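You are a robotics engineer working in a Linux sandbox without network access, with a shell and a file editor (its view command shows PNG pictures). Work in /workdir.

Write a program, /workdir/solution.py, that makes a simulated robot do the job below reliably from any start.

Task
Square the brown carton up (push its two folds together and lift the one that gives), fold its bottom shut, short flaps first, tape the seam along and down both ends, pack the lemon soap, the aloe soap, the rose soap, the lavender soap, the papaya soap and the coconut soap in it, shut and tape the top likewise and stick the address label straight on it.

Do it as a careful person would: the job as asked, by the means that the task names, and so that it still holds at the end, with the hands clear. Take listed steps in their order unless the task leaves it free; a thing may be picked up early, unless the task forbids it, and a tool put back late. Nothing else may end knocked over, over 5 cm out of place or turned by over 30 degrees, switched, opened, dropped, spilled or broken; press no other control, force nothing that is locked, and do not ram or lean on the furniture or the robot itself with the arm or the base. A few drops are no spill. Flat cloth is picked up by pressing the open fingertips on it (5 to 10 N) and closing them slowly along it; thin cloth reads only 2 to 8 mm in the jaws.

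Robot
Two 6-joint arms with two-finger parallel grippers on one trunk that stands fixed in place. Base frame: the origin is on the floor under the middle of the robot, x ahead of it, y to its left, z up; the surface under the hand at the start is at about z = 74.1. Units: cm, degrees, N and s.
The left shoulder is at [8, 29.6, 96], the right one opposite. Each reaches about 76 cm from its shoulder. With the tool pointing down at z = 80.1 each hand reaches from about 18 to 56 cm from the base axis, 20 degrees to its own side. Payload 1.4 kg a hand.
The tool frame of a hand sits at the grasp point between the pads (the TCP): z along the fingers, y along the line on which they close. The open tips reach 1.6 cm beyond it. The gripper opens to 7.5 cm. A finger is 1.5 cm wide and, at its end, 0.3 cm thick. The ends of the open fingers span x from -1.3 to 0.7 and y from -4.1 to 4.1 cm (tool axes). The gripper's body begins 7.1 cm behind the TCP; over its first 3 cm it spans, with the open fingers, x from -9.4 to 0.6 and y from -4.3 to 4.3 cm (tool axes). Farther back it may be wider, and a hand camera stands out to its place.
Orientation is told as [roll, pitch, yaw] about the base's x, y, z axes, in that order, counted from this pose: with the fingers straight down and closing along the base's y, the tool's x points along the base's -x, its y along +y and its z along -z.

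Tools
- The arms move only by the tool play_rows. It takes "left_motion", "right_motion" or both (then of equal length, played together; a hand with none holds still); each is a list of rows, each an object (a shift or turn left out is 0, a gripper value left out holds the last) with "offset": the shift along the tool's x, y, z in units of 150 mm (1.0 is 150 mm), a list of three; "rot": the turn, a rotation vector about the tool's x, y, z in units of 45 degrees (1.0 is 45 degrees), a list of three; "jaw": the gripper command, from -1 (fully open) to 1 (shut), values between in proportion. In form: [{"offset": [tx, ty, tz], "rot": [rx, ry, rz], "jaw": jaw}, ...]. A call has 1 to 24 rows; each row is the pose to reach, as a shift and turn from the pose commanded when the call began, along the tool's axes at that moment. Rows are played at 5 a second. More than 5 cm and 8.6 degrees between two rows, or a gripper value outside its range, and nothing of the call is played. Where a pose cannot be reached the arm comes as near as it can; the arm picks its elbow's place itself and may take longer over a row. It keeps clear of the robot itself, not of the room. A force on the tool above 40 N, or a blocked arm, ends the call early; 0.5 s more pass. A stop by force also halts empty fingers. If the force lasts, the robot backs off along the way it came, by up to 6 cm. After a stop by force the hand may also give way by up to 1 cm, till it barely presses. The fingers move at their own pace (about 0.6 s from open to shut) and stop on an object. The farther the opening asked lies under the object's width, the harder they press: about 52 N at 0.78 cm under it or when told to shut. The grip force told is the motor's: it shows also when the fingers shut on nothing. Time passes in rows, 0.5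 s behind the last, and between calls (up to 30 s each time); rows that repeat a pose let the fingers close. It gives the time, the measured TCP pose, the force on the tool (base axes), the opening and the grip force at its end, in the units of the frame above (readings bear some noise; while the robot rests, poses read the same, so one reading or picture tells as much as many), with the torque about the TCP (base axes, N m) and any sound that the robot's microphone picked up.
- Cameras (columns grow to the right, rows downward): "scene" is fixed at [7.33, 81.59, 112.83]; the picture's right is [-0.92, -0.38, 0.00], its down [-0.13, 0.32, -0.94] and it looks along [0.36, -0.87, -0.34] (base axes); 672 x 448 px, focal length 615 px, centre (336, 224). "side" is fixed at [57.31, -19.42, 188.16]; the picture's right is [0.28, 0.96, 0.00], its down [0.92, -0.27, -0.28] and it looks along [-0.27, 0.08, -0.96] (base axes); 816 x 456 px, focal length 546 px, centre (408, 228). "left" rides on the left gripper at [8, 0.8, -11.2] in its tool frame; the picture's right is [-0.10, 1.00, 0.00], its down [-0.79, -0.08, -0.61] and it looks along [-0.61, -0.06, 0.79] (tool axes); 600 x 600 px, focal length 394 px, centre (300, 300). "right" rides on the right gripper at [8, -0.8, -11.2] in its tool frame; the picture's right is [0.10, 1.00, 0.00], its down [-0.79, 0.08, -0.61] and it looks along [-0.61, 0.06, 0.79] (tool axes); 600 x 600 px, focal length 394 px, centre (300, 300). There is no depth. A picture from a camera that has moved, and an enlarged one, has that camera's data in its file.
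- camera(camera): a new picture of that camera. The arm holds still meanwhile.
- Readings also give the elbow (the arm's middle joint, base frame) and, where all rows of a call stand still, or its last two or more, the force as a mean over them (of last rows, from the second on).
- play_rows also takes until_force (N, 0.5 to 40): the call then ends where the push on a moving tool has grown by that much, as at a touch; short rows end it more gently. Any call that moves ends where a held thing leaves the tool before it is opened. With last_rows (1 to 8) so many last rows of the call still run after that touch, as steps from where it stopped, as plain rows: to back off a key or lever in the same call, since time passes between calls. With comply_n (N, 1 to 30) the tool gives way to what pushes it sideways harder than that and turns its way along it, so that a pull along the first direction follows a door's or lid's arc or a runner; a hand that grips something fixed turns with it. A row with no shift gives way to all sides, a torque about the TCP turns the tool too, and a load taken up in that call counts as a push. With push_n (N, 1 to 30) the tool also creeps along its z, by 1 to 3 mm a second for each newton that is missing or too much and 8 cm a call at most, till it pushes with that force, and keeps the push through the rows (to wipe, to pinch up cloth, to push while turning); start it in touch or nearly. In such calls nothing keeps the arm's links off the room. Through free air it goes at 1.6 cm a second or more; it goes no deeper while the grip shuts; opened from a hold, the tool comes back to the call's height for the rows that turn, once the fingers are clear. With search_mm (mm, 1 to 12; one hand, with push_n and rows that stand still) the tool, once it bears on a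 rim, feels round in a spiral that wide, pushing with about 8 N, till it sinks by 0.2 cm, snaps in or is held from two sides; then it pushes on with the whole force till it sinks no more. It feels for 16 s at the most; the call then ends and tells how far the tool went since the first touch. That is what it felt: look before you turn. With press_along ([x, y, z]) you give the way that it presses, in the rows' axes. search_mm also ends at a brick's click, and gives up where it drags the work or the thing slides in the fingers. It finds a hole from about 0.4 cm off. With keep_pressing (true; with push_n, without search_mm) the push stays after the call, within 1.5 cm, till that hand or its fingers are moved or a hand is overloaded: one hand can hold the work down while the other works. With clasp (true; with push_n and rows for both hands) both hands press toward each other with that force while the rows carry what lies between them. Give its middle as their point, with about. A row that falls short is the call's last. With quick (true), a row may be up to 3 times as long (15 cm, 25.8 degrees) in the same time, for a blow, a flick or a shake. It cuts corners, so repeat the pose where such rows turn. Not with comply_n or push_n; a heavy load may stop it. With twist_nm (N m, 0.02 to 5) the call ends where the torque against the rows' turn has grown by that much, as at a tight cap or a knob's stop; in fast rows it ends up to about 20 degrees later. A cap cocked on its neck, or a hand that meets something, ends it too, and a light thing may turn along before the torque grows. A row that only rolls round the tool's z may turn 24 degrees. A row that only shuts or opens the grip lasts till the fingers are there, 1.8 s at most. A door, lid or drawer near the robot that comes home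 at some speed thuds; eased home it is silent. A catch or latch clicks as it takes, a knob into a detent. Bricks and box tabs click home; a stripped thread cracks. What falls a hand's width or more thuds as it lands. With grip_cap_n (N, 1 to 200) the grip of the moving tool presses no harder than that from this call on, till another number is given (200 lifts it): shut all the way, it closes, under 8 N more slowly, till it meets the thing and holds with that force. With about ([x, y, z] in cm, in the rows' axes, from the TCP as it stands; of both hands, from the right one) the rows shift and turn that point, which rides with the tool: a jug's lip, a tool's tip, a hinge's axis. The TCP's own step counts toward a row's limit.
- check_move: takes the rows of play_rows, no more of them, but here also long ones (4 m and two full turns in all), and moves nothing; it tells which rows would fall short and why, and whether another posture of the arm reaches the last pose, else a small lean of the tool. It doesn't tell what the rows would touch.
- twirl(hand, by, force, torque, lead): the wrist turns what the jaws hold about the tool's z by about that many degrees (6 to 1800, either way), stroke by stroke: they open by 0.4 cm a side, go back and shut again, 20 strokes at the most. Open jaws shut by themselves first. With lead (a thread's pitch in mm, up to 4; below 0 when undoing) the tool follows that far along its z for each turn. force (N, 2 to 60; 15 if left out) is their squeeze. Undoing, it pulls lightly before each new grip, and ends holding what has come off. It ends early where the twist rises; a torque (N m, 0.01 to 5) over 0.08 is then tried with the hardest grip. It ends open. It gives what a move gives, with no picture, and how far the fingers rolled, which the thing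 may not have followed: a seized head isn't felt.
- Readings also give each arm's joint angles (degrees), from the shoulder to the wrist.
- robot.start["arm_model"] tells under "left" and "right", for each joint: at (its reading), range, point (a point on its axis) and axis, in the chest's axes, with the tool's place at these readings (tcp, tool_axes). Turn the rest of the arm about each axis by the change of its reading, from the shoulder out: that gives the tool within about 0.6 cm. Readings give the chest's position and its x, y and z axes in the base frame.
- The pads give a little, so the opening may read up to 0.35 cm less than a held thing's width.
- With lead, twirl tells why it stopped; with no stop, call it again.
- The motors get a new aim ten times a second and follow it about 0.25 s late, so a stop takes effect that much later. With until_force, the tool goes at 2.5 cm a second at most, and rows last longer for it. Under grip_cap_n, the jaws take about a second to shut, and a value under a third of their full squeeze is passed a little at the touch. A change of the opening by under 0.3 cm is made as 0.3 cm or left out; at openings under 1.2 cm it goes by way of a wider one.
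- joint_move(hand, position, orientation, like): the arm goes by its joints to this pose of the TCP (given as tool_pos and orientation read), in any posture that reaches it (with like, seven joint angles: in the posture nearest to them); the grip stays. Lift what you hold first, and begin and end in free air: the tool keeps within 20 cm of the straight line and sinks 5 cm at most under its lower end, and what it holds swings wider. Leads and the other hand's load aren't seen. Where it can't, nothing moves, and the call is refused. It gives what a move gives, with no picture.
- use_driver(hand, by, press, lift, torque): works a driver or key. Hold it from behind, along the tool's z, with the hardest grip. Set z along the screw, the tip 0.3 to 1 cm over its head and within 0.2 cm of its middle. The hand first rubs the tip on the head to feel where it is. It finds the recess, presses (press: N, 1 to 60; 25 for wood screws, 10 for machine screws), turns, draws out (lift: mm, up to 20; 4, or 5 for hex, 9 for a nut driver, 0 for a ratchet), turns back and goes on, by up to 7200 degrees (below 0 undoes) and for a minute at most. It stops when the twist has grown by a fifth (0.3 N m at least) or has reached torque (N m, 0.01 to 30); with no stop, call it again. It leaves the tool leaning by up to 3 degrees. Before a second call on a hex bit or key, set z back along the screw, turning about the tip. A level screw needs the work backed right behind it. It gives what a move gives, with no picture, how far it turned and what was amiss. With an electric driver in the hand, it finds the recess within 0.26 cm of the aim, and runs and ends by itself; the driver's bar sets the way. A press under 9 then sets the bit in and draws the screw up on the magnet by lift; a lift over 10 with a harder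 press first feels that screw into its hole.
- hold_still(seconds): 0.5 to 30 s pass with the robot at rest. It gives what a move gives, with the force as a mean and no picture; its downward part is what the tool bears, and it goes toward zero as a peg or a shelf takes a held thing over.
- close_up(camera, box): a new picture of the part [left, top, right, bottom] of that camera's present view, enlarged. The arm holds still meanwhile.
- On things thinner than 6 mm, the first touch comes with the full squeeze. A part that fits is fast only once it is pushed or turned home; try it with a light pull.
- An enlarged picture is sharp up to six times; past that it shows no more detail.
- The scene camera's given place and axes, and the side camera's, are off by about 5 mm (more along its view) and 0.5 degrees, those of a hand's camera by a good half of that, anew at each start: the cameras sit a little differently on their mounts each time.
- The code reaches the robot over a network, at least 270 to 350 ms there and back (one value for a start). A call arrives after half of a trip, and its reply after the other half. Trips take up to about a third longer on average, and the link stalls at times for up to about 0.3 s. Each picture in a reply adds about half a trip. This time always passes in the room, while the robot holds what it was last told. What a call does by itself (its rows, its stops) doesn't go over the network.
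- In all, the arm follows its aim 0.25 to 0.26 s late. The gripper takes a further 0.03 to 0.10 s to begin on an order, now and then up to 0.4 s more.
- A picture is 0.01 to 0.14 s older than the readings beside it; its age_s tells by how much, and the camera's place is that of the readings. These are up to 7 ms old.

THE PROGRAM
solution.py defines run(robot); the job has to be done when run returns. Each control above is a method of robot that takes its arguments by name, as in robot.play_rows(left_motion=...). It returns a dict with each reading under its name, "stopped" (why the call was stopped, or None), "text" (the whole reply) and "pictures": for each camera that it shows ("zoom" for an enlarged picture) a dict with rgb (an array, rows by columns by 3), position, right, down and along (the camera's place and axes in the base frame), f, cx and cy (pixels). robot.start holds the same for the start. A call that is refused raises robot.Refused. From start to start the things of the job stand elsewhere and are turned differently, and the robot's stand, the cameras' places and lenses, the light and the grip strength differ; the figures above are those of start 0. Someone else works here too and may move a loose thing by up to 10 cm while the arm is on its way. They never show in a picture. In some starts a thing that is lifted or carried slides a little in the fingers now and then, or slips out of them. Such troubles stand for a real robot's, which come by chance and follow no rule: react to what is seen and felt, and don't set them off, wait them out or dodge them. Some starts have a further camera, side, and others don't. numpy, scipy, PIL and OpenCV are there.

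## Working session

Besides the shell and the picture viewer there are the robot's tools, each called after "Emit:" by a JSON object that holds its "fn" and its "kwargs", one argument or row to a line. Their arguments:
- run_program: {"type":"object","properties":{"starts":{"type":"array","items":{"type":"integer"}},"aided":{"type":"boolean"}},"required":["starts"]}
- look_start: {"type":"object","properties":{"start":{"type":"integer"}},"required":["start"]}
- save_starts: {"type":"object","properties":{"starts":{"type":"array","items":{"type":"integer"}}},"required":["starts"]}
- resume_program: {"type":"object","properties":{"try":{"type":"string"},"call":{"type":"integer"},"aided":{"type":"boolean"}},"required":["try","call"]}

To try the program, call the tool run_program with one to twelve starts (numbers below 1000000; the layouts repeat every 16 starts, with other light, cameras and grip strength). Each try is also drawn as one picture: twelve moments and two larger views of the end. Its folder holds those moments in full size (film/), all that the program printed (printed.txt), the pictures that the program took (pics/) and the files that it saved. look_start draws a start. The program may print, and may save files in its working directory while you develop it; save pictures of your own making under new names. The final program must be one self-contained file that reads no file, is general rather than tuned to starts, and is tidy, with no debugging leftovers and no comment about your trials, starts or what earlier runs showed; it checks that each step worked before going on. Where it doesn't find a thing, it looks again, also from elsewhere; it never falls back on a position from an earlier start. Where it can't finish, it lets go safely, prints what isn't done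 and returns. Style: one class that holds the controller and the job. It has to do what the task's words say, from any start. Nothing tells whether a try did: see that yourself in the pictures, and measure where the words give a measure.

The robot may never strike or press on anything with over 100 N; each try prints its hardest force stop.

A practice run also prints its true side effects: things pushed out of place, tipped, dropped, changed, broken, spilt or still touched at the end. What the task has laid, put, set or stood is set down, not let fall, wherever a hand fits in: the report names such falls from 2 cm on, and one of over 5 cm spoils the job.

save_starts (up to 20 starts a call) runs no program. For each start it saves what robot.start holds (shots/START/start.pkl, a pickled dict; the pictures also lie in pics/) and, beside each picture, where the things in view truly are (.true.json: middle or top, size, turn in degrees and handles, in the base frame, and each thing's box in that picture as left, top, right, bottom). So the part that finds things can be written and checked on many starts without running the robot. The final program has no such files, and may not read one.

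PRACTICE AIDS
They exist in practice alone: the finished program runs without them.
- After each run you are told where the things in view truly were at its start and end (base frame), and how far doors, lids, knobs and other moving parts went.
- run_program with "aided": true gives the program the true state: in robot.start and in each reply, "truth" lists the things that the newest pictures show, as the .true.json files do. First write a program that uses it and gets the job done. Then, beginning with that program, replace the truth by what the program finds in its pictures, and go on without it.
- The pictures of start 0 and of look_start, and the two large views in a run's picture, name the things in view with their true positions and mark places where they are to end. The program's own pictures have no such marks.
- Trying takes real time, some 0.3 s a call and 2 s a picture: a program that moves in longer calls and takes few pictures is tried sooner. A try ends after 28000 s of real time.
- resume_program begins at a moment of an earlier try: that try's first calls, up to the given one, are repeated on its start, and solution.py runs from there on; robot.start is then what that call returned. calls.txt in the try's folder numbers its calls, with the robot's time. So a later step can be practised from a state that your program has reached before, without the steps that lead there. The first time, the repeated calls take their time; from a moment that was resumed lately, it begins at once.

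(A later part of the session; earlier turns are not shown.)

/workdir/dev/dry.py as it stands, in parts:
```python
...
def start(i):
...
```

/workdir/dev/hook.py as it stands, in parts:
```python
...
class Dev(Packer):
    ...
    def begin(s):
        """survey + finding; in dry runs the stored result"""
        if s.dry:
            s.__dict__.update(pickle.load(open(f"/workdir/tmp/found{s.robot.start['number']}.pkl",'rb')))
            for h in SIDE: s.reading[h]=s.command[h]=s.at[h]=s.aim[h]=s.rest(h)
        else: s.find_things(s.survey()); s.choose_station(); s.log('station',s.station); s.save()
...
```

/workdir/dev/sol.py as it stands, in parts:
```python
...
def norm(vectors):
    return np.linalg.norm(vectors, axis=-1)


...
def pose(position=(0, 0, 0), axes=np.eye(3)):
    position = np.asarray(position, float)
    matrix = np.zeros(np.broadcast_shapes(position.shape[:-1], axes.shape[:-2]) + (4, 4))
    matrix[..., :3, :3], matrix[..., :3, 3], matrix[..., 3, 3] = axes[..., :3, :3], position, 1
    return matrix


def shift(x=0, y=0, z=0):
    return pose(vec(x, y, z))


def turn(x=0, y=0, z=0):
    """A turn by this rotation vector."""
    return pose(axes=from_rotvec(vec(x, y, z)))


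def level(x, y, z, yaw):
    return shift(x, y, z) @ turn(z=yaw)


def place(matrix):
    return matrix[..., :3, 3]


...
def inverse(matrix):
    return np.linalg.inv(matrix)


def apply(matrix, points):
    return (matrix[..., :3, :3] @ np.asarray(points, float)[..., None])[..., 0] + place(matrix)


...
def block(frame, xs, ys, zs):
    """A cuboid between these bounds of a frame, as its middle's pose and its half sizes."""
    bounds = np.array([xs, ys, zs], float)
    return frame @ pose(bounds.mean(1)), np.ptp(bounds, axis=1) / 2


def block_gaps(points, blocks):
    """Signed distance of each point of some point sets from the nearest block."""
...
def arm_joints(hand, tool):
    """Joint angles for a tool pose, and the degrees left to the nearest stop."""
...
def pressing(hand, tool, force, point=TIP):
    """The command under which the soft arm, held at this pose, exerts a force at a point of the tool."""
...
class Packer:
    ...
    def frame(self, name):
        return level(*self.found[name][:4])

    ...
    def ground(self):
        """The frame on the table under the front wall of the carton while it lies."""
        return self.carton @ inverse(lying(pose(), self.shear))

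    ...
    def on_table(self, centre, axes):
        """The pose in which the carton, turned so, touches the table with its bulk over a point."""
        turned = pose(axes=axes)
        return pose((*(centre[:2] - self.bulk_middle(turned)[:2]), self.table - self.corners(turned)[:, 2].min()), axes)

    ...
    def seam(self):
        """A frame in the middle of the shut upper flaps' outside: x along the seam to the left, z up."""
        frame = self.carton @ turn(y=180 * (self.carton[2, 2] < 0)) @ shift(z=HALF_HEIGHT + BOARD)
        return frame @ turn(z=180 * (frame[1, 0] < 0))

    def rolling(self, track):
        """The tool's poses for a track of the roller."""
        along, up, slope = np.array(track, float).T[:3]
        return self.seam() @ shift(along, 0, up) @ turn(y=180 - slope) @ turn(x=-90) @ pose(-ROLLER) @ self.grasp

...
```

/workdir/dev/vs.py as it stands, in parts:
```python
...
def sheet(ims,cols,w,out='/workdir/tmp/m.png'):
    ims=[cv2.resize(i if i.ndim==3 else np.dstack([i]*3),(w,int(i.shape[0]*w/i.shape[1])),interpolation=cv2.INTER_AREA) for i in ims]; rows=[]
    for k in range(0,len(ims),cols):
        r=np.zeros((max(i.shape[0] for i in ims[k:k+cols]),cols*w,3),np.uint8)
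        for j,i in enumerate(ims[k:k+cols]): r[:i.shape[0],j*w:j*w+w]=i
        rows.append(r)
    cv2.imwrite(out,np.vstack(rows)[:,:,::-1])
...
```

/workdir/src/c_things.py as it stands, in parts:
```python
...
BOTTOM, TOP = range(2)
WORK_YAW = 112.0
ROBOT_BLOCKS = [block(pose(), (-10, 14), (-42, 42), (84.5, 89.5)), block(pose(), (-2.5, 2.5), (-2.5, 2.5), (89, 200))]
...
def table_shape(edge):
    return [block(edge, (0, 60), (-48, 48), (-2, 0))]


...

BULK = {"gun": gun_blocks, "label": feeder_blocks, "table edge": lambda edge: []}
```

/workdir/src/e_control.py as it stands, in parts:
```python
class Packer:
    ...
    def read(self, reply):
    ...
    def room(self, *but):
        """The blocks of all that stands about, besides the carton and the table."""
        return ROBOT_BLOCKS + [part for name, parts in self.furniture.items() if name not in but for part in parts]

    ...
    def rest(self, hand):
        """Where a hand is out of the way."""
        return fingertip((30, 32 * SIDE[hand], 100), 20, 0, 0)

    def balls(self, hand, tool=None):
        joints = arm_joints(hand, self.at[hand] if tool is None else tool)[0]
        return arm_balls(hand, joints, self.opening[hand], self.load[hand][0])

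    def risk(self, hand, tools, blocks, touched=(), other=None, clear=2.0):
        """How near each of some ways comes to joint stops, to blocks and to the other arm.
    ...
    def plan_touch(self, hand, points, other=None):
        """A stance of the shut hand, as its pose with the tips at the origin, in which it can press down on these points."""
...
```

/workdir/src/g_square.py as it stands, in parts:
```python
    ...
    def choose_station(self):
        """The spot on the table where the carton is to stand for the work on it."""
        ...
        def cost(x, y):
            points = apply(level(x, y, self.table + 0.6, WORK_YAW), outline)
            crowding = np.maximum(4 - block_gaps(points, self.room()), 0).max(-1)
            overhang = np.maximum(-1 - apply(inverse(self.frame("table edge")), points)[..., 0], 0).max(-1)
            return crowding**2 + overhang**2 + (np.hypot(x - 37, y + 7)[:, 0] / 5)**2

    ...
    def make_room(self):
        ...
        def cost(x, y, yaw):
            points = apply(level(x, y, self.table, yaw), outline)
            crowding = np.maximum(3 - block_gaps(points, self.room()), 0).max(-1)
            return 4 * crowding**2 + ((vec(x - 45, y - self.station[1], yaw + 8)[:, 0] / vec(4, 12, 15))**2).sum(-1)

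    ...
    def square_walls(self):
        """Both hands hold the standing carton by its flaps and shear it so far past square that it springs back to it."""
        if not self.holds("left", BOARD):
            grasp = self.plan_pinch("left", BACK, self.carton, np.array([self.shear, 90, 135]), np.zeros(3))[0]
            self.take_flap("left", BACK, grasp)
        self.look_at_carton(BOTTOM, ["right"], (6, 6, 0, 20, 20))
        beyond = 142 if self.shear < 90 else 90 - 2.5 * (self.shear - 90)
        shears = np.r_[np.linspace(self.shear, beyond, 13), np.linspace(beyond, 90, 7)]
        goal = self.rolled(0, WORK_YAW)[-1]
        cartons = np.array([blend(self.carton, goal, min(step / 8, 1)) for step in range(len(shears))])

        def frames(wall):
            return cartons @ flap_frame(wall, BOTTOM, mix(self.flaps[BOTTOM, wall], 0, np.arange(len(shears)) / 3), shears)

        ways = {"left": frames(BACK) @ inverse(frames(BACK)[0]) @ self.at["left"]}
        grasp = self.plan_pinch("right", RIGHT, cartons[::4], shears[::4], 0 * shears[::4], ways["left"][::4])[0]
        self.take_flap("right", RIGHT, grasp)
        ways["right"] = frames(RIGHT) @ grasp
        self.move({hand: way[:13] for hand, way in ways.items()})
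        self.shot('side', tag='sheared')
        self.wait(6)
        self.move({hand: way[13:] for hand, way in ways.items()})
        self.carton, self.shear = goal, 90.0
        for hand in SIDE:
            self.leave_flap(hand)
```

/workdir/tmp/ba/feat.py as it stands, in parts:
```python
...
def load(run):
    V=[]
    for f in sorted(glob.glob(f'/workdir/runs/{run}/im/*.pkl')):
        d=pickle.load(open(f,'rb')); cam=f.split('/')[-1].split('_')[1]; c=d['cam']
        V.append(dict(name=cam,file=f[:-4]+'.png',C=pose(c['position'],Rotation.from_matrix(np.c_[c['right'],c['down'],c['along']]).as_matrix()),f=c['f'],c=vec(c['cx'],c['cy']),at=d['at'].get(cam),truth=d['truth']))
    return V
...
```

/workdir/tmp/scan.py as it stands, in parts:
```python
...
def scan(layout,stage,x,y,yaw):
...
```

```bash
cd /workdir && cat dev/hook.py dev/exp.py dev/dry.py solution.py build.py dryall.sh brief.sh last.sh tmp/scan.py dev/vs.py
```

```text
"""dev subclass: logging, truth, resume"""
import os, sys, pickle, time, re, types
exec(open('/workdir/build.py').read())
from sol import *
import sol
np.set_printoptions(precision=1, suppress=True, linewidth=200, legacy='1.25')
WN=['front','left','back','right']
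class Dev(Packer):
    def __init__(s, robot, resume=None):
        s.n=0; s.truth={}; s.fresh={}; s.logf=open('log.txt','w'); s.dry=getattr(robot,'start').get('dry',False); s.cpu=time.process_time()
        for d in ('st','im'): os.makedirs(d,exist_ok=True)
        if resume:
            s.robot=robot; s.__dict__.update(pickle.load(open(f'/workdir/runs/{resume[0]}/st/{resume[1]}.pkl','rb'))); s.n=resume[1]
            s.fixed=pickle.load(open(f'/workdir/runs/{resume[0]}/st/fixed.pkl','rb'))
            if not s.dry: s.read(robot.start)
        else: super().__init__(robot)
        pickle.dump(s.fixed,open('st/fixed.pkl','wb'))
        s.cams={c:{k:(v if k!='rgb' else v.shape) for k,v in p.items()} for c,p in s.fixed.items()}
    def log(s,*a):
        print(*a,file=sys.stdout if s.dry else s.logf,flush=True)
    def read(s,r):
        super().read(r)
        if r.get('truth'):
            new={t['name']:t for t in r['truth']}
            if r.get('pictures'): s.fresh={**s.fresh,**new} if getattr(s,'looked',0) else new; s.truth.update(new)
        s.looked=bool(r.get('pictures'))
    def save(s):
        pickle.dump({k:v for k,v in s.__dict__.items() if k not in('robot','logf','dry','cpu','last','log','fixed')},open(f'st/{s.n}.pkl','wb'))
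    def where(s):
        f=sys._getframe(2); o=[]
        while f and len(o)<2:
            if f.f_code.co_name not in('call','play','played','move','<module>','<listcomp>','<dictcomp>'): o.append(f'{f.f_code.co_name}')
            f=f.f_back
        return '<'.join(o)
    def call(s,name,**kw):
        s.save(); r=super().call(name,**kw); s.n+=1; s.last=r
        if name not in('play_rows','camera','close_up'): s.log(f'#{s.n}',name,s.extra(r))
        return r
    def extra(s,r):
        return ' '.join(l for l in r['text'].split('\n') if not l.startswith(('left_','right_','chest','clock','left joints','right joints','stops so')))[:150]
    def play(s,paths,**kw):
        for h,p in paths.items():
            q,m=arm_joints(h,np.array(p))
            if m.min()<2: s.log('  !! margin',h,round(m.min(),1),q[m.argmin()])
        try: super().play(paths)
        finally: s.played(paths)
    def played(s,paths):
        r=getattr(s,'last',dict(text=''))
        if s.dry: s.at=dict(s.aim); s.reading=dict(s.command); s.width=dict(s.opening)
        o=f"#{s.n} t{r.get('clock',0):.0f} {s.where()}"
        for h in paths:
            o+=f" |{h[0].upper()} {place(s.at[h])}"+(f" q{arm_joints(h,s.at[h])[0].round()}" if s.dry else f" e{place(s.at[h])-place(s.aim[h])} F{s.force[h].round().astype(int)} w{s.width[h]:.1f}")
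        s.log(re.sub(r'\[ +','[',re.sub(r' +',' ',o)),s.extra(r)); s.save()
    def true_carton(s,guess=None):
        """(pose, shear, flaps) fitted to the newest truth"""
        T=s.fresh; flaps=s.flaps.copy(); shear=s.shear; P={}
        for n,t in T.items():
            w=n.split()
            if n=='brown carton': P[FRONT]=t['centre']
            elif n.endswith(' wall'): P[WN.index(w[2])]=t['centre']; shear=180-t['now'] if w[2]=='back' else t['now']
            elif n.endswith(' flap'): k=(int(w[3]=='top'),WN.index(w[2])); P[k]=t['centre']; flaps[k]=t['now']
        M=carton_blocks(pose(),shear,flaps)
        if len(P)<3: return s.carton,shear,flaps
        a=np.array([place(M[k][0]) for k in P]); b=np.array(list(P.values()))
        R=Rotation.align_vectors(b-b.mean(0),a-a.mean(0))[0].as_matrix()
        return pose(b.mean(0)-R@a.mean(0),R),shear,flaps
    def describe(s,C,shear,flaps,known=None):
        f=lambda e:' '.join(f'{flaps[e][w]:.0f}' if known is None or f"brown carton {WN[w]} {('bottom','top')[e]} flap" in known else '?' for w in range(4))
        return f"C{place(C)} u{heading(C):.0f} z{C[2,:3]*57.3} sh{shear:.0f} bot[{f(0)}] top[{f(1)}]"
    def keep(s,p,cam,tag):
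        name=f'im/{s.n:03d}_{cam}_{tag}'
        cv2.imwrite(name+'.png',p['rgb'][:,:,::-1])
        pickle.dump(dict(cam={k:v for k,v in p.items() if k!='rgb' and np.size(v)<100},truth=s.fresh,at=dict(s.at),width=dict(s.width),carton=s.true_carton() if s.fresh else None),open(name+'.pkl','wb'))
    def shot(s,cam,at=None,radius=20,tag='',take=False):
        if s.dry: s.n+=1; return
        if cam in SIDE or radius is None: p=s.call('camera',camera=cam)['pictures'][cam]
        else:
            at=place(s.carton)+3*Z if at is None else at
            c=s.cams[cam]; d=np.asarray(at)-c['position']; z=d@c['along']
            u=c['cx']+c['f']*(d@c['right'])/z; v=c['cy']+c['f']*(d@c['down'])/z
            H,W=c['rgb'][:2]; h=min(c['f']*radius/z,H/2); w=h*W/H
            u=np.clip(u,w,W-w); v=np.clip(v,h,H-h)
            p=s.call('close_up',camera=cam,box=[int(u-w),int(v-h),int(u+w),int(v+h)])['pictures']['zoom']
        s.keep(p,cam,tag)
        if s.fresh:
            st=s.true_carton(); g=s.fresh.get('red tape gun')
            if take: s.carton,s.shear,s.flaps=st
            s.log(f'#{s.n} shot {cam} {tag}:',s.describe(*st,s.fresh) if st[0] is not None else '',f"G{g['centre']} y{g['yaw']} t{g['tilt']}" if g and g['tilt']>1 else '',*[f"{n}{t['centre']}{t.get('size','')}" for n,t in s.fresh.items() if 'tape' in n and 'gun' not in n])
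        s.save(); return p
    def true_gun(s):
        g=s.truth['red tape gun']
        if len(s.load['right'][0])==0: return pose(g['handles'][0],turn(z=g['yaw']))
        G=s.at['right']@inverse(s.grasp)
        if s.dry: return G
        G=pose(g['handles'][0],G)
        def res(w):
            T=G@turn(*w)
            return np.r_[(apply(T,(9.3,1.8,0))-g['centre'])/.05,(np.degrees(np.arccos(T[2,2]))-g['tilt'])/.3,wrap(heading(T)-g['yaw'])*norm(T[:2,0])/.3,w/10]
        return G@turn(*least_squares(res,np.zeros(3)).x)
    gauge=np.zeros(3); lean_on_truth=True
    def pack_views(s,views,tag):
        out=[]
        for v in views:
            out.append(SimpleNamespace(**{**v.__dict__,'maps':{},'rgb':cv2.imencode('.png',v.rgb)[1],'free':cv2.imencode('.png',np.minimum(v.free,255).astype(np.uint8))[1]}))
        return out
    def see(s,camera,*a,**k):
        if s.dry: return None
        v=super().see(camera,*a,**k); s.save(); v.n=s.n; return v
    def true_thing(s,name):
        t=s.truth.get({'gun':'red tape gun','label':'address label'}.get(name,name+' soap'))
        if t is None: return None
        if name=='gun': return np.r_[t['handles'][0]+s.gauge+vec(.45,.15,0)@turn(z=t['yaw'])[:3,:3].T,t['yaw']]
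        return np.r_[t['centre']+s.gauge+Z*(t['size'][2]/2 if name in SOAPS else -.15),t['yaw']+90]
    def sought(s,name,values,quality,views):
        t=s.true_thing(name)
        s.log(f'#{s.n} SEEK',name,values,f'q{quality:.2f}','' if t is None else f'err{values[:3]-t[:3]} {wrap(values[3]-t[3],180):.1f}')
        if len(views)<12: pickle.dump(dict(views=s.pack_views(views,name),name=name,values=values,true=t),open(f'st/seek{s.n}.pkl','wb'))
    def seek(s,name,views,guess,spans):
        if s.dry: return s.note(name,guess)
        return super().seek(name,views,guess,spans)
    def fit_carton(s,views,spans,end=None):
        if s.dry: return True
        s._before=(s.carton,s.shear,s.flaps.copy(),spans,end)
        ok=super().fit_carton(views,spans,end)
        return ok or bool(s.truth and s.lean_on_truth)
    def fitted(s,views,quality):
        st=None; o=''
        if s.truth:
            fresh=s.fresh
            if 'leaflet' not in s.found: s.fresh=s.truth
            st=s.true_carton(); s.fresh=fresh
            if 'leaflet' not in s.found: s.gauge=place(s.carton)-place(st[0]); s.log('gauge',s.gauge)
            st=(pose(s.gauge)@st[0],*st[1:]); d,a=apart(st[0],s.carton); end=s._before[4]
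            df=np.zeros(0) if end is None else (s.flaps-st[2])[end]
            o=f'err{place(s.carton)-place(st[0])} {a:.1f} sh{s.shear-st[1]:.0f} f{df.round()}'
            if d>1.2 or a>5 or abs(s.shear-st[1])>6 or (abs(df)>15).any():
                o+=' BAD'
                if s.lean_on_truth: s.carton,s.shear,s.flaps=st
        s.log(f'#{s.n} FIT q{quality:.2f}',s.describe(s.carton,s.shear,s.flaps),o)
        pickle.dump(dict(views=s.pack_views(views,''),before=s._before,after=(s.carton,s.shear,s.flaps),true=st),open(f'st/fit{s.n}.pkl','wb')); s.save()
    def begin(s):
        """survey + finding; in dry runs the stored result"""
        if s.dry:
            s.__dict__.update(pickle.load(open(f"/workdir/tmp/found{s.robot.start['number']}.pkl",'rb')))
            for h in SIDE: s.reading[h]=s.command[h]=s.at[h]=s.aim[h]=s.rest(h)
        else: s.find_things(s.survey()); s.choose_station(); s.log('station',s.station); s.save()
    def resisted(s,*a): return 9 if s.dry else super().resisted(*a)
    def holds(s,*a): return s.dry or super().holds(*a)
    def gun_log(s,track):
        if s.dry: s.heard='rip snap'; return
        if not s.truth: return
        S=s.seam(); log=s.log; s.log=lambda *a:0; s.shot('scene',apply(S,(track[-1][0],0,0)),12,'tape'); del s.log
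        st=s.true_carton(); old=s.carton; s.carton=st[0]; T=s.seam(); s.carton=old
        g=inverse(T)@s.true_gun()@shift(.45,.15)
        s.log(f'#{s.n} GUN',vec(*track[-1]),'roller',apply(g,ROLLER),'believed',apply(inverse(S)@s.at['right']@inverse(s.grasp),ROLLER),'slope',round(atan2d(-g[2,0],-g[0,0])),'axis',g[[0,2],2]*57,'carton moved',place(T)+s.gauge-place(S),round(heading(T)-heading(S)))
from hook import *
def run(robot):
    s=Dev(robot); s.begin(); s.plan_gun()
    s.make_room(); s.open_tube(); s.look_at_carton(spans=(12,12,0,30,40)); s.stand_up(); s.square_walls()
    s.look_at_carton(BOTTOM,spans=(12,12,0,30,30))
    for w in (RIGHT,LEFT): s.start_short_flap(w)
    s.look_at_carton(BOTTOM,spans=(12,12,0,30,30))
    s.crease(BOTTOM,(LEFT,RIGHT),158,15); s.look_at_carton(BOTTOM,spans=(12,12,0,30,10))
    s.crease(BOTTOM,(FRONT,BACK),90,8); s.look_at_carton(BOTTOM,spans=(12,12,0,30,10))
    s.shift_gun(s.gun_ready); s.tape(BOTTOM); s.look_at_carton()
    s.roll_over(90,100); s.look_at_carton(); s.roll_over(90,WORK_YAW); s.look_at_carton(TOP)
    for n in SOAPS: s.pack(n)
    s.look_at_carton(TOP); s.tuck_top(); s.look_at_carton(TOP); s.crease(TOP,(FRONT,BACK),90,5); s.look_at_carton(TOP)
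    s.tape(TOP); s.shift_gun(s.gun_home); s.look_at_carton(); s.take_label(); s.lay_label()
"""dry.py START : run exp.py against a fake robot (commands are reached exactly); prints the log"""
import sys, os, json, glob, pickle, time, numpy as np
sys.path.insert(0,'/workdir/dev'); sys.dont_write_bytecode=True
D='/workdir/tmp/dry'+os.environ.get('DRY',''); os.makedirs(D,exist_ok=True); os.chdir(D)
from hook import *
def start(i):
    i%=16
    st=pickle.load(open(f'/workdir/shots/{i}/start.pkl','rb')); T={}
    for f in glob.glob(f'/workdir/shots/{i}/pics/*.true.json'):
        for t in json.load(open(f))['things']: T[t['name']]=t
    l=T['address label']; yaw=l['yaw']+90
    T['red tape gun']=dict(name='red tape gun',yaw=yaw,tilt=0,centre=[0,0,0],handles=[apply(pose(l['centre'],turn(z=yaw)),(-11.2,12,-4.6)).tolist()])
    st['truth']=list(T.values()); st['dry']=True; st['number']=i
    class R:
        start=st
        def __getattr__(s,n): return lambda **k: dict(text='',stopped=None)
    return R()
if __name__=='__main__':
    import exp
    for a in sys.argv[1:]:
        t=time.time(); print('START',a)
        try: exp.run(start(int(a)))
        except RuntimeError as e: print('ERROR',e)
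        print('start',a,'took',round(time.time()-t,1))
import sys; sys.path.insert(0,'/workdir/dev'); sys.dont_write_bytecode=True
def run(robot):
    import exp, shutil, traceback
    shutil.copy('/workdir/dev/exp.py','exp_copy.py')
    exp.run(robot)
"""build.py : concatenates src/*.py into dev/sol.py"""
import glob, os
parts=[open(f).read().rstrip('\n') for f in sorted(glob.glob('/workdir/src/[a-z]_*.py'))]
out=parts[0]
for p in parts[1:]: out+=('\n\n' if p.startswith('    ') else '\n\n\n')+p
if open('/workdir/dev/sol.py').read()!=out+'\n':
    with open(f'/workdir/dev/sol.{os.getpid()}','w') as f: f.write(out+'\n')
    os.replace(f'/workdir/dev/sol.{os.getpid()}','/workdir/dev/sol.py')
#!/bin/bash
# dryall.sh PATTERN : dry run of all layouts; matching log lines joined per layout
export OMP_NUM_THREADS=1; cd /workdir; python3 build.py
DRY=a python3 dev/dry.py ${A:-0 1 2 3 4 5 6 7} > tmp/dry_a.txt 2>&1 &
DRY=b python3 dev/dry.py ${B:-8 9 10 11 12 13 14 15} > tmp/dry_b.txt 2>&1; wait
cat tmp/dry_a.txt tmp/dry_b.txt | grep -E "^START|ERROR|Error|!!|$1" | sed -E 's/ +/ /g; s/\[ /[/g' | tr '\n' ';' | sed 's/START/\n/g'; echo
#!/bin/bash
sed -E 's/(pinch|fold|touch|clasp) (l|r)[a-z]+( [0-9])? \[[^]]*\]/\1 \2\3/g; s/carry ([a-z]{3})[a-z]* \[[^]]*\]/\1/g; s/;[a-z]+( [lr])?( [0-9])? [0-2]\.[0-9]//g; s/ !! margin (l|r)[a-z]+/!\1/g' | cut -c1-${1:-600}
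#!/bin/bash
# last.sh COLS W [glob] : print logs of the newest run (all its starts), montage its shots into tmp/m.png
n=$(ls /workdir/runs | tail -1 | cut -d_ -f1)
for d in /workdir/runs/${n}_*; do echo $d; sed -E 's/ [a-z]+f=-?0(\.[0-9])?\b//g; s/ kw=[0-9.]+//' $d/log.txt | cut -c1-${CUT:-230} | grep -E "${G:-.}"; grep -A30 Traceback $d/printed.txt | tail -5; done
python3 /workdir/mont.py /workdir/tmp/m.png ${1:-3} ${2:-600} /workdir/runs/${n}_*/im/*${3}*.png
import sys; sys.path.insert(0,'/workdir/dev')
from dry import *
import io, contextlib
def scan(layout,stage,x,y,yaw):
    s=Dev(start(layout)); s.begin(); out=[]; cur=[]
    s.save=lambda:0
    for k in('leaflet','soap board','tool board'): s.furniture[k]=s.furniture[k] if k=='tool board' else []
    s.station=vec(x,y,s.table); sol.WORK_YAW=yaw; s.shear=90.
    s.log=lambda *a: cur.append(a[-1]) if a[0] in('pinch','fold','touch','clasp','carry','label') else 0
    M=[99]
    def play(paths):
        for h,p in paths.items():
            M[0]=min(M[0],arm_joints(h,pressing(h,np.array(p),*s.load[h][1:]))[1].min(),arm_joints(h,np.array(p))[1].min()); s.aim[h]=s.at[h]=p[-1]
    s.play=play; s.travel=lambda h,g,o=None:(s.opening.update({h:s.opening[h] if o is None else o}),play({h:[g]}))
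    def step(n,f):
        cur.clear(); M[0]=99; f(); out.append(f'{n} {max(cur,default=0):.0f}/{M[0]:.0f}')
        for h in SIDE: s.aim[h]=s.at[h]=s.rest(h)
    s.plan_gun()
    if stage=='b':
        s.carton=s.on_table(s.station,turn(z=yaw)@turn(x=180))
        for w in (RIGHT,LEFT): step('p',lambda:s.start_short_flap(w))
        step('short',lambda:s.crease(BOTTOM,(LEFT,RIGHT),158,15)); step('long',lambda:s.crease(BOTTOM,(FRONT,BACK),90,8)); step('tape',lambda:s.tape(BOTTOM))
    else:
        s.flaps[BOTTOM]=90; s.carton=s.on_table(s.station,turn(z=yaw))
        for n in SOAPS[:4]:
            s.note(n,(42,32,s.table+4.2,0,5.0)); sp=s.spare_spot; s.spare_spot=s.slot; step(n[:2],lambda:s.pack(n))
            s.furniture.pop(n)
            for k in SOAPS[4:]: s.furniture.pop(k,0)
            s.note(n,(0,90,0,0,5.0))
        step('tuck',s.tuck_top); step('long',lambda:s.crease(TOP,(FRONT,BACK),90,5)); step('tape',lambda:s.tape(TOP)); step('label',s.lay_label)
    print(stage,x,y,yaw,'|',' '.join(out),flush=True)
for a in sys.argv[1:]:
    t=a.split(','); scan(8,t[0],*map(float,t[1:]))
"""helpers to look at views offline"""
import sys,glob,pickle,time; sys.path.insert(0,'/workdir/dev')
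from hook import *
def sheet(ims,cols,w,out='/workdir/tmp/m.png'):
    ims=[cv2.resize(i if i.ndim==3 else np.dstack([i]*3),(w,int(i.shape[0]*w/i.shape[1])),interpolation=cv2.INTER_AREA) for i in ims]; rows=[]
    for k in range(0,len(ims),cols):
        r=np.zeros((max(i.shape[0] for i in ims[k:k+cols]),cols*w,3),np.uint8)
        for j,i in enumerate(ims[k:k+cols]): r[:i.shape[0],j*w:j*w+w]=i
        rows.append(r)
    cv2.imwrite(out,np.vstack(rows)[:,:,::-1])
def masked(v): return np.where(v.clear[...,None],v.rgb,v.rgb//2+np.uint8([0,0,60]))
import json
def layout(i):
    """true places of a layout"""
    i%=16
    T={t['name']:t for f in glob.glob(f'/workdir/shots/{i}/pics/*.true.json') for t in json.load(open(f))['things']}
    c=T['brown carton']; l=T['address label']; table=np.mean([c['centre'][2]-.18,c['foot_top_z'][0],l['centre'][2]-8.61])
    flat=pose((*c['centre'][:2],table),turn(z=c['yaw']+90)); label=pose(l['centre'],turn(z=l['yaw']+90))
    soaps={n:(pose(T[n+' soap']['centre'],turn(z=T[n+' soap']['yaw']+90)),np.array(T[n+' soap']['size'])[[1,0,2]]/2) for n in SOAPS}
    return SimpleNamespace(table=table,flat=flat,label=label,gun=label@shift(-11.02,12.18,-4.62),soaps=soaps)
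def surveyed(i):
    return pickle.load(open(glob.glob(f'/workdir/runs/05[567]_start{i}/survey.pkl')[0],'rb'))
def ortho(v,frame,xs,ys,k=10):
    P=apply(frame,vec(*np.meshgrid(np.arange(xs[1],xs[0],-1/k),np.arange(ys[1],ys[0],-1/k),indexing='ij'),0)); u=project(v,P)
    return cv2.remap(v.rgb,u.astype(np.float32),None,cv2.INTER_LINEAR),pick(v.clear,u),-unit(P-place(v.frame))[...,2]
def upgrade(v):
    v.free=np.minimum(np.where(v.clear,999,0),free_range(v,ROBOT_BLOCKS,NO_LOAD[0],[])).astype(np.float32); v.maps={}
    g=pick(v.rgb,vec(*np.meshgrid(np.arange(220,380,6),np.arange(470,590,6)))).reshape(-1,3).mean(0) if v.camera in SIDE else vec(1,1,1); v.cast=(g/g.mean())**.3; return v
def draw(v,blocks,marks,im=None,col=(0,255,0),lines=False):
    im=v.rgb.copy() if im is None else im
    if lines: im[edge_map(v).min(-1)==0]=(0,0,255)
    P=np.array([apply(blocks[m[0]][0],m[1]*blocks[m[0]][1]) for m in marks]); seen,borne=agreement([v],blocks,marks,.3)
    for u,a,b in zip(project(v,P),seen,borne):
        if a>0: cv2.circle(im,tuple(int(round(x)) for x in u),3,col if b>.5*a else (255,0,0),-1)
    return im
```

```bash
cd /workdir && python3 - <<'E'
import re
p='src/g_square.py'; s=open(p).read()
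s=s.replace("np.zeros(3))[0]","np.zeros(3))").replace('ways["left"][::4])[0]','ways["left"][::4])'); open(p,'w').write(s)
p='tmp/scan.py'; s=open(p).read()
s=s.replace("""            M[0]=min(M[0],""","""            for pp in (np.array(p),pressing(h,np.array(p),*s.load[h][1:])):
                q,m=arm_joints(h,pp)
                if m.min()<0 and os.environ.get('V'): print('   ',h,[f.function for f in __import__('inspect').stack()[1:4]],[f.lineno for f in __import__('inspect').stack()[1:4]],q[m.argmin()],place(pp[m.argmin()]))
            M[0]=min(M[0],""")
open(p,'w').write(s)
E
export OMP_NUM_THREADS=1; V=1 python3 tmp/scan.py b,37,-7,120 t,37,-7,112
```

```text
    right ['<lambda>', 'take_gun', 'tape'] [17, 1399, 1450] [ -9.4   7.8 129.2  37.   89.1 171.8] [ 39.2 -34.6  84.9]
    right ['<lambda>', 'take_gun', 'tape'] [17, 1399, 1450] [ -9.4   7.8 129.2  37.   89.1 171.8] [ 39.2 -34.6  84.9]
    right ['move', 'take_gun', 'tape'] [756, 1402, 1450] [ -9.4   9.7 130.7  33.7  89.1 171.8] [ 39.2 -34.6  83.5]
    right ['move', 'take_gun', 'tape'] [756, 1402, 1450] [ -9.4   9.7 130.7  33.7  89.1 171.8] [ 39.2 -34.6  83.5]
    right ['grip', 'take_gun', 'tape'] [793, 1404, 1450] [ -9.4  21.4 135.8  16.9  89.1 171.8] [ 39.2 -34.6  76.9]
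    right ['grip', 'take_gun', 'tape'] [793, 1404, 1450] [ -9.4  21.4 135.8  16.9  89.1 171.8] [ 39.2 -34.6  76.9]
    right ['move', 'take_gun', 'tape'] [756, 1410, 1450] [ -9.4  19.8 135.4  19.   89.1 171.8] [ 39.2 -34.6  77.7]
    right ['move', 'take_gun', 'tape'] [756, 1410, 1450] [ -9.4  18.5 134.4  14.8  88.1 171.9] [ 42.  -34.8  79.5]
    right ['move', 'tape', '<lambda>'] [756, 1451, 25] [ -9.4  14.2 133.4  26.5  89.1 171.8] [ 39.2 -34.6  80.7]
    right ['move', 'tape', '<lambda>'] [756, 1451, 25] [ -9.4   2.2 122.9  42.3  88.1 171.9] [ 41.7 -34.7  90.7]
b 37.0 -7.0 120.0 | p 1/12 p 2/10 short 2/9 long 1/12 tape 6/-54
    right ['<lambda>', 'take_gun', 'tape'] [17, 1399, 1450] [ -9.4   7.8 129.2  37.   89.1 171.8] [ 39.2 -34.6  84.9]
    right ['<lambda>', 'take_gun', 'tape'] [17, 1399, 1450] [ -9.4   7.8 129.2  37.   89.1 171.8] [ 39.2 -34.6  84.9]
    right ['move', 'take_gun', 'tape'] [756, 1402, 1450] [ -9.4   9.7 130.7  33.7  89.1 171.8] [ 39.2 -34.6  83.5]
    right ['move', 'take_gun', 'tape'] [756, 1402, 1450] [ -9.4   9.7 130.7  33.7  89.1 171.8] [ 39.2 -34.6  83.5]
    right ['grip', 'take_gun', 'tape'] [793, 1404, 1450] [ -9.4  21.4 135.8  16.9  89.1 171.8] [ 39.2 -34.6  76.9]
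    right ['grip', 'take_gun', 'tape'] [793, 1404, 1450] [ -9.4  21.4 135.8  16.9  89.1 171.8] [ 39.2 -34.6  76.9]
    right ['move', 'take_gun', 'tape'] [756, 1410, 1450] [ -9.4  19.8 135.4  19.   89.1 171.8] [ 39.2 -34.6  77.7]
    right ['move', 'take_gun', 'tape'] [756, 1410, 1450] [ -9.4  18.5 134.4  14.8  88.1 171.9] [ 42.  -34.8  79.5]
    right ['move', 'tape', '<lambda>'] [756, 1451, 33] [ -9.4  14.2 133.4  26.5  89.1 171.8] [ 39.2 -34.6  80.7]
    right ['move', 'tape', '<lambda>'] [756, 1451, 33] [ -9.4   2.2 122.9  42.3  88.1 171.9] [ 41.7 -34.7  90.7]
    right ['move', 'lay_label', 'step'] [756, 1648, 19] [ -4.   45.4  69.5  92.7  46.5 -37.2] [ 39.2 -22.8  92.4]
    right ['move', 'lay_label', 'step'] [756, 1648, 19] [ -4.   45.4  69.5  92.7  46.5 -37.2] [ 39.2 -22.8  92.4]
t 37.0 -7.0 112.0 | le 4/19 al 4/22 ro 4/26 la 4/18 tuck 2/8 long 0/9 tape 17/-54 label 1/-5
```

```bash
cd /workdir && cat > tmp/hold.py <<'E'
import sys; sys.path.insert(0,'/workdir/dev')
from dry import *
s=Dev(start(8)); s.begin(); s.save=lambda:0
for k in('leaflet','soap board',*SOAPS): s.furniture[k]=[]
s.grasp=TAPING_GRASP; s.load['right']=(np.c_[apply(inverse(s.grasp),GUN_BALLS[:,:3]),GUN_BALLS[:,3]],GUN_WEIGHT*Z,apply(inverse(s.grasp),ROLL)); s.opening['right']=2.2
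cur=[]; s.log=lambda *a: cur.append(a)
s.shear=90.; s.flaps[:]=90
for x,y in((37,-7),(39.6,-3.3),(34,-7)):
  for yaw in (95,105,112,120,128):
    s.station=vec(x,y,s.table); s.carton=s.on_table(s.station,turn(z=yaw))
    tr=ONSET+OVER_THE_EDGE+ALONG_THE_SEAM+CUT+LIFT_OFF
    T=s.rolling(tr); f=np.array(tr)[:,3:4]*s.seam()[:3,0]+np.array(tr)[:,4:5]*Z
    m=min(arm_joints('right',T)[1].min(),arm_joints('right',pressing('right',pressing('right',T,f,apply(inverse(s.grasp),ROLLER)),*s.load['right'][1:]))[1].min())
    r=s.risk('right',T,ROBOT_BLOCKS,other=s.rest('left'))
    o=f'{x} {y} {yaw} m{m:.0f} r{r:.0f}|'
    for sp in((9,-6.5),(4,-6.5),(-2,-6.5),(9,6.5),(4,6.5),(-2,6.5),(-8,6.5)):
        s.plan_touch('left',apply(s.seam(),(*sp,0)),s.rolling([OVER_THE_EDGE[-1], *ALONG_THE_SEAM[::2], CUT[-1]])); o+=f' {sp}{cur[-1][-1]:.0f}'
    print(o,flush=True)
E
export OMP_NUM_THREADS=1; python3 tmp/hold.py
```

```text
37 -7 95 m5 r94| (9, -6.5)150 (4, -6.5)190 (-2, -6.5)227 (9, 6.5)157 (4, 6.5)161 (-2, 6.5)183 (-8, 6.5)197
37 -7 105 m10 r0| (9, -6.5)28 (4, -6.5)56 (-2, -6.5)132 (9, 6.5)165 (4, 6.5)170 (-2, 6.5)200 (-8, 6.5)300
37 -7 112 m14 r0| (9, -6.5)11 (4, -6.5)23 (-2, -6.5)64 (9, 6.5)155 (4, 6.5)163 (-2, 6.5)175 (-8, 6.5)250
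37 -7 120 m19 r12| (9, -6.5)2 (4, -6.5)7 (-2, -6.5)16 (9, 6.5)133 (4, 6.5)134 (-2, 6.5)130 (-8, 6.5)158
37 -7 128 m23 r54| (9, -6.5)0 (4, -6.5)1 (-2, -6.5)2 (9, 6.5)119 (4, 6.5)112 (-2, 6.5)110 (-8, 6.5)120
39.6 -3.3 95 m7 r140| (9, -6.5)137 (4, -6.5)141 (-2, -6.5)150 (9, 6.5)159 (4, 6.5)151 (-2, 6.5)178 (-8, 6.5)185
39.6 -3.3 105 m12 r20| (9, -6.5)89 (4, -6.5)136 (-2, -6.5)214 (9, 6.5)160 (4, 6.5)167 (-2, 6.5)188 (-8, 6.5)227
39.6 -3.3 112 m17 r3| (9, -6.5)28 (4, -6.5)52 (-2, -6.5)106 (9, 6.5)168 (4, 6.5)175 (-2, 6.5)199 (-8, 6.5)304
39.6 -3.3 120 m22 r0| (9, -6.5)10 (4, -6.5)21 (-2, -6.5)53 (9, 6.5)145 (4, 6.5)153 (-2, 6.5)154 (-8, 6.5)194
39.6 -3.3 128 m27 r6| (9, -6.5)1 (4, -6.5)4 (-2, -6.5)10 (9, 6.5)127 (4, 6.5)129 (-2, 6.5)124 (-8, 6.5)144
34 -7 95 m0 r174| (9, -6.5)142 (4, -6.5)194 (-2, -6.5)224 (9, 6.5)160 (4, 6.5)175 (-2, 6.5)194 (-8, 6.5)219
34 -7 105 m7 r3| (9, -6.5)33 (4, -6.5)58 (-2, -6.5)107 (9, 6.5)197 (4, 6.5)183 (-2, 6.5)219 (-8, 6.5)306
34 -7 112 m11 r22| (9, -6.5)15 (4, -6.5)26 (-2, -6.5)65 (9, 6.5)141 (4, 6.5)147 (-2, 6.5)159 (-8, 6.5)221
34 -7 120 m15 r84| (9, -6.5)2 (4, -6.5)5 (-2, -6.5)14 (9, 6.5)122 (4, 6.5)125 (-2, 6.5)124 (-8, 6.5)146
34 -7 128 m19 r180| (9, -6.5)1 (4, -6.5)1 (-2, -6.5)4 (9, 6.5)109 (4, 6.5)104 (-2, 6.5)106 (-8, 6.5)109
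```

```bash
cd /workdir && cat > tmp/hold.py <<'E'
import sys; sys.path.insert(0,'/workdir/dev')
from dry import *
s=Dev(start(8)); s.begin(); s.save=lambda:0
for k in('leaflet','soap board',*SOAPS): s.furniture[k]=[]
s.grasp=TAPING_GRASP; s.load['right']=(np.c_[apply(inverse(s.grasp),GUN_BALLS[:,:3]),GUN_BALLS[:,3]],GUN_WEIGHT*Z,apply(inverse(s.grasp),ROLL)); s.opening['right']=2.2
cur=[]; s.log=lambda *a: cur.append(a)
s.shear=90.; s.flaps[:]=90
for up in (0,8):
 for x,y in((37,-7),(39.6,-3.3),(34,-7),(34,-10),(41,-9)):
  o=f'{up} {x} {y}:'
  for yaw in (105,111,117,123):
    s.station=vec(x,y,s.table); s.carton=shift(z=up)@s.on_table(s.station,turn(z=yaw))
    tr=ONSET+OVER_THE_EDGE+ALONG_THE_SEAM+CUT
    T=s.rolling(tr); f=np.array(tr)[:,3:4]*s.seam()[:3,0]+np.array(tr)[:,4:5]*Z
    C=pressing('right',pressing('right',T,f,apply(inverse(s.grasp),ROLLER)),*s.load['right'][1:])
    m=min(arm_joints('right',T)[1].min(),arm_joints('right',C)[1].min())
    c,r,_=s.balls('right',np.r_[T,C]); g=(block_gaps(c,ROBOT_BLOCKS)-r).min()
    sp=apply(s.seam(),(9,-6.5,0)); st=s.plan_touch('left',sp,s.rolling([OVER_THE_EDGE[-1], *ALONG_THE_SEAM[::2], CUT[-1]]))
    c2,r2,_=s.balls('left',pose(sp)@st); b=(norm(c[10:,:,None]-c2)-r[:,None]-r2).min()
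    o+=f' |{yaw} m{m:.0f} g{g:.1f} b{b:.1f} {cur[-1][-2].round().astype(int)}'
  print(re.sub(' +',' ',o),flush=True)
E
export OMP_NUM_THREADS=1; python3 tmp/hold.py
```

```text
0 37 -7: |105 m10 g3.6 b-0.9 [ -5 -45 110] |111 m14 g2.0 b0.0 [ 1 -45 -8] |117 m17 g0.5 b1.2 [ -7 -45 110] |123 m20 g-0.8 b2.5 [ 0 -36 5]
0 39.6 -3.3: |105 m12 g4.7 b-2.9 [ -4 -45 110] |111 m16 g3.8 b-0.9 [ 0 -45 110] |117 m20 g2.8 b-0.5 [ 7 -45 -7] |123 m24 g1.6 b1.0 [ -2 -45 110]
0 34 -7: |105 m7 g0.6 b-1.3 [ -5 -45 110] |111 m10 g-1.0 b-0.6 [ 2 -45 -5] |117 m13 g-2.1 b1.3 [ 2 -45 2] |123 m16 g-2.1 b2.4 [ -2 -33 7]
0 34 -10: |105 m7 g0.6 b0.5 [ -2 -45 -5] |111 m10 g-1.0 b1.2 [-11 -45 110] |117 m13 g-2.1 b2.5 [ -3 -37 4] |123 m16 g-2.2 b2.3 [ -8 -22 7]
0 41 -9: |105 m15 g5.3 b-0.7 [ -7 -41 110] |111 m19 g4.1 b0.6 [ -6 -45 110] |117 m23 g3.9 b2.6 [ 1 -44 -1] |123 m26 g2.8 b2.0 [ -5 -29 1]
8 37 -7: |105 m10 g3.9 b-1.7 [ 1 -45 -6] |111 m14 g2.6 b-0.4 [ 2 -45 -26] |117 m17 g1.4 b1.2 [ -4 -45 110] |123 m21 g0.2 b2.7 [ 4 -42 7]
8 39.6 -3.3: |105 m13 g4.9 b-4.2 [ -6 -45 110] |111 m16 g3.8 b-1.3 [ 6 -45 -11] |117 m20 g2.8 b-0.4 [ 8 -45 -21] |123 m24 g1.7 b1.2 [ 2 -45 110]
8 34 -7: |105 m7 g2.3 b-1.8 [ -4 -39 110] |111 m10 g0.9 b-0.5 [ -2 -45 110] |117 m13 g-0.5 b1.2 [ -7 -45 110] |123 m16 g-2.0 b2.5 [ 1 -37 8]
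8 34 -10: |105 m7 g2.4 b-0.2 [ -2 -45 -27] |111 m10 g1.0 b0.8 [ -9 -45 110] |117 m13 g-0.5 b2.5 [ 0 -43 6] |123 m16 g-2.2 b2.6 [ -3 -32 8]
8 41 -9: |105 m15 g6.2 b-2.8 [ -4 -45 110] |111 m19 g5.1 b-1.4 [ -5 -45 110] |117 m23 g4.0 b0.7 [ -4 -45 110] |123 m26 g3.0 b2.2 [ 3 -39 5]
```

```bash
cd /workdir && cat > tmp/st.py <<'E'
import sys; sys.path.insert(0,'/workdir/dev')
from dry import *
import matplotlib
E
cat > tmp/st.py <<'E'
import sys; sys.path.insert(0,'/workdir/dev')
from dry import *
from vs import sheet
ims=[]
for i in range(16):
    s=Dev(start(i)); s.begin(); s.save=lambda:0
    s.choose_station()
    im=np.full((330,520,3),255,np.uint8); P=lambda p:np.int32(vec(260-4*p[...,1],340-4*p[...,0]))
    def rect(b,c):
        pts=apply(b[0],vec(*np.meshgrid((-1,1),(-1,1),(-1,1))).reshape(8,3)*b[1]); cv2.polylines(im,[cv2.convexHull(P(pts))],True,c,1)
    for b in s.room(): rect(b,(0,0,0))
    rect(table_shape(s.frame('table edge'))[0],(0,150,0))
    rect(block(s.ground(),(-13,13),(-27,11),(0,1)),(200,150,80))
    yaw=getattr(s,'yaw',117)
    rect(block(level(*s.station[:3],yaw),(-11.4,11.4),(-8.4,8.4),(0,1)),(255,0,0))
    cv2.putText(im,f'{i} {s.station[:2]} {yaw:.0f}',(5,20),0,.6,(0,0,255),2); ims.append(im)
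sheet(ims,4,480)
E
python3 - <<'E'
p='/workdir/src/g_square.py'; s=open(p).read()
s=s.replace("np.maximum(4 - block_gaps(points, self.room()), 0).max(-1)\n            overhang","np.maximum(3 - block_gaps(points, self.room()), 0).max(-1)\n            overhang").replace("np.hypot(x - 37, y + 7)","np.hypot(x - 39, y + 9)")
open(p,'w').write(s)
p='/workdir/src/c_things.py'; s=open(p).read()
s=s.replace("WORK_YAW = 112.0","WORK_YAW = 117.0"); open(p,'w').write(s)
E
export OMP_NUM_THREADS=1; python3 tmp/st.py
```

```text
(no output)
```

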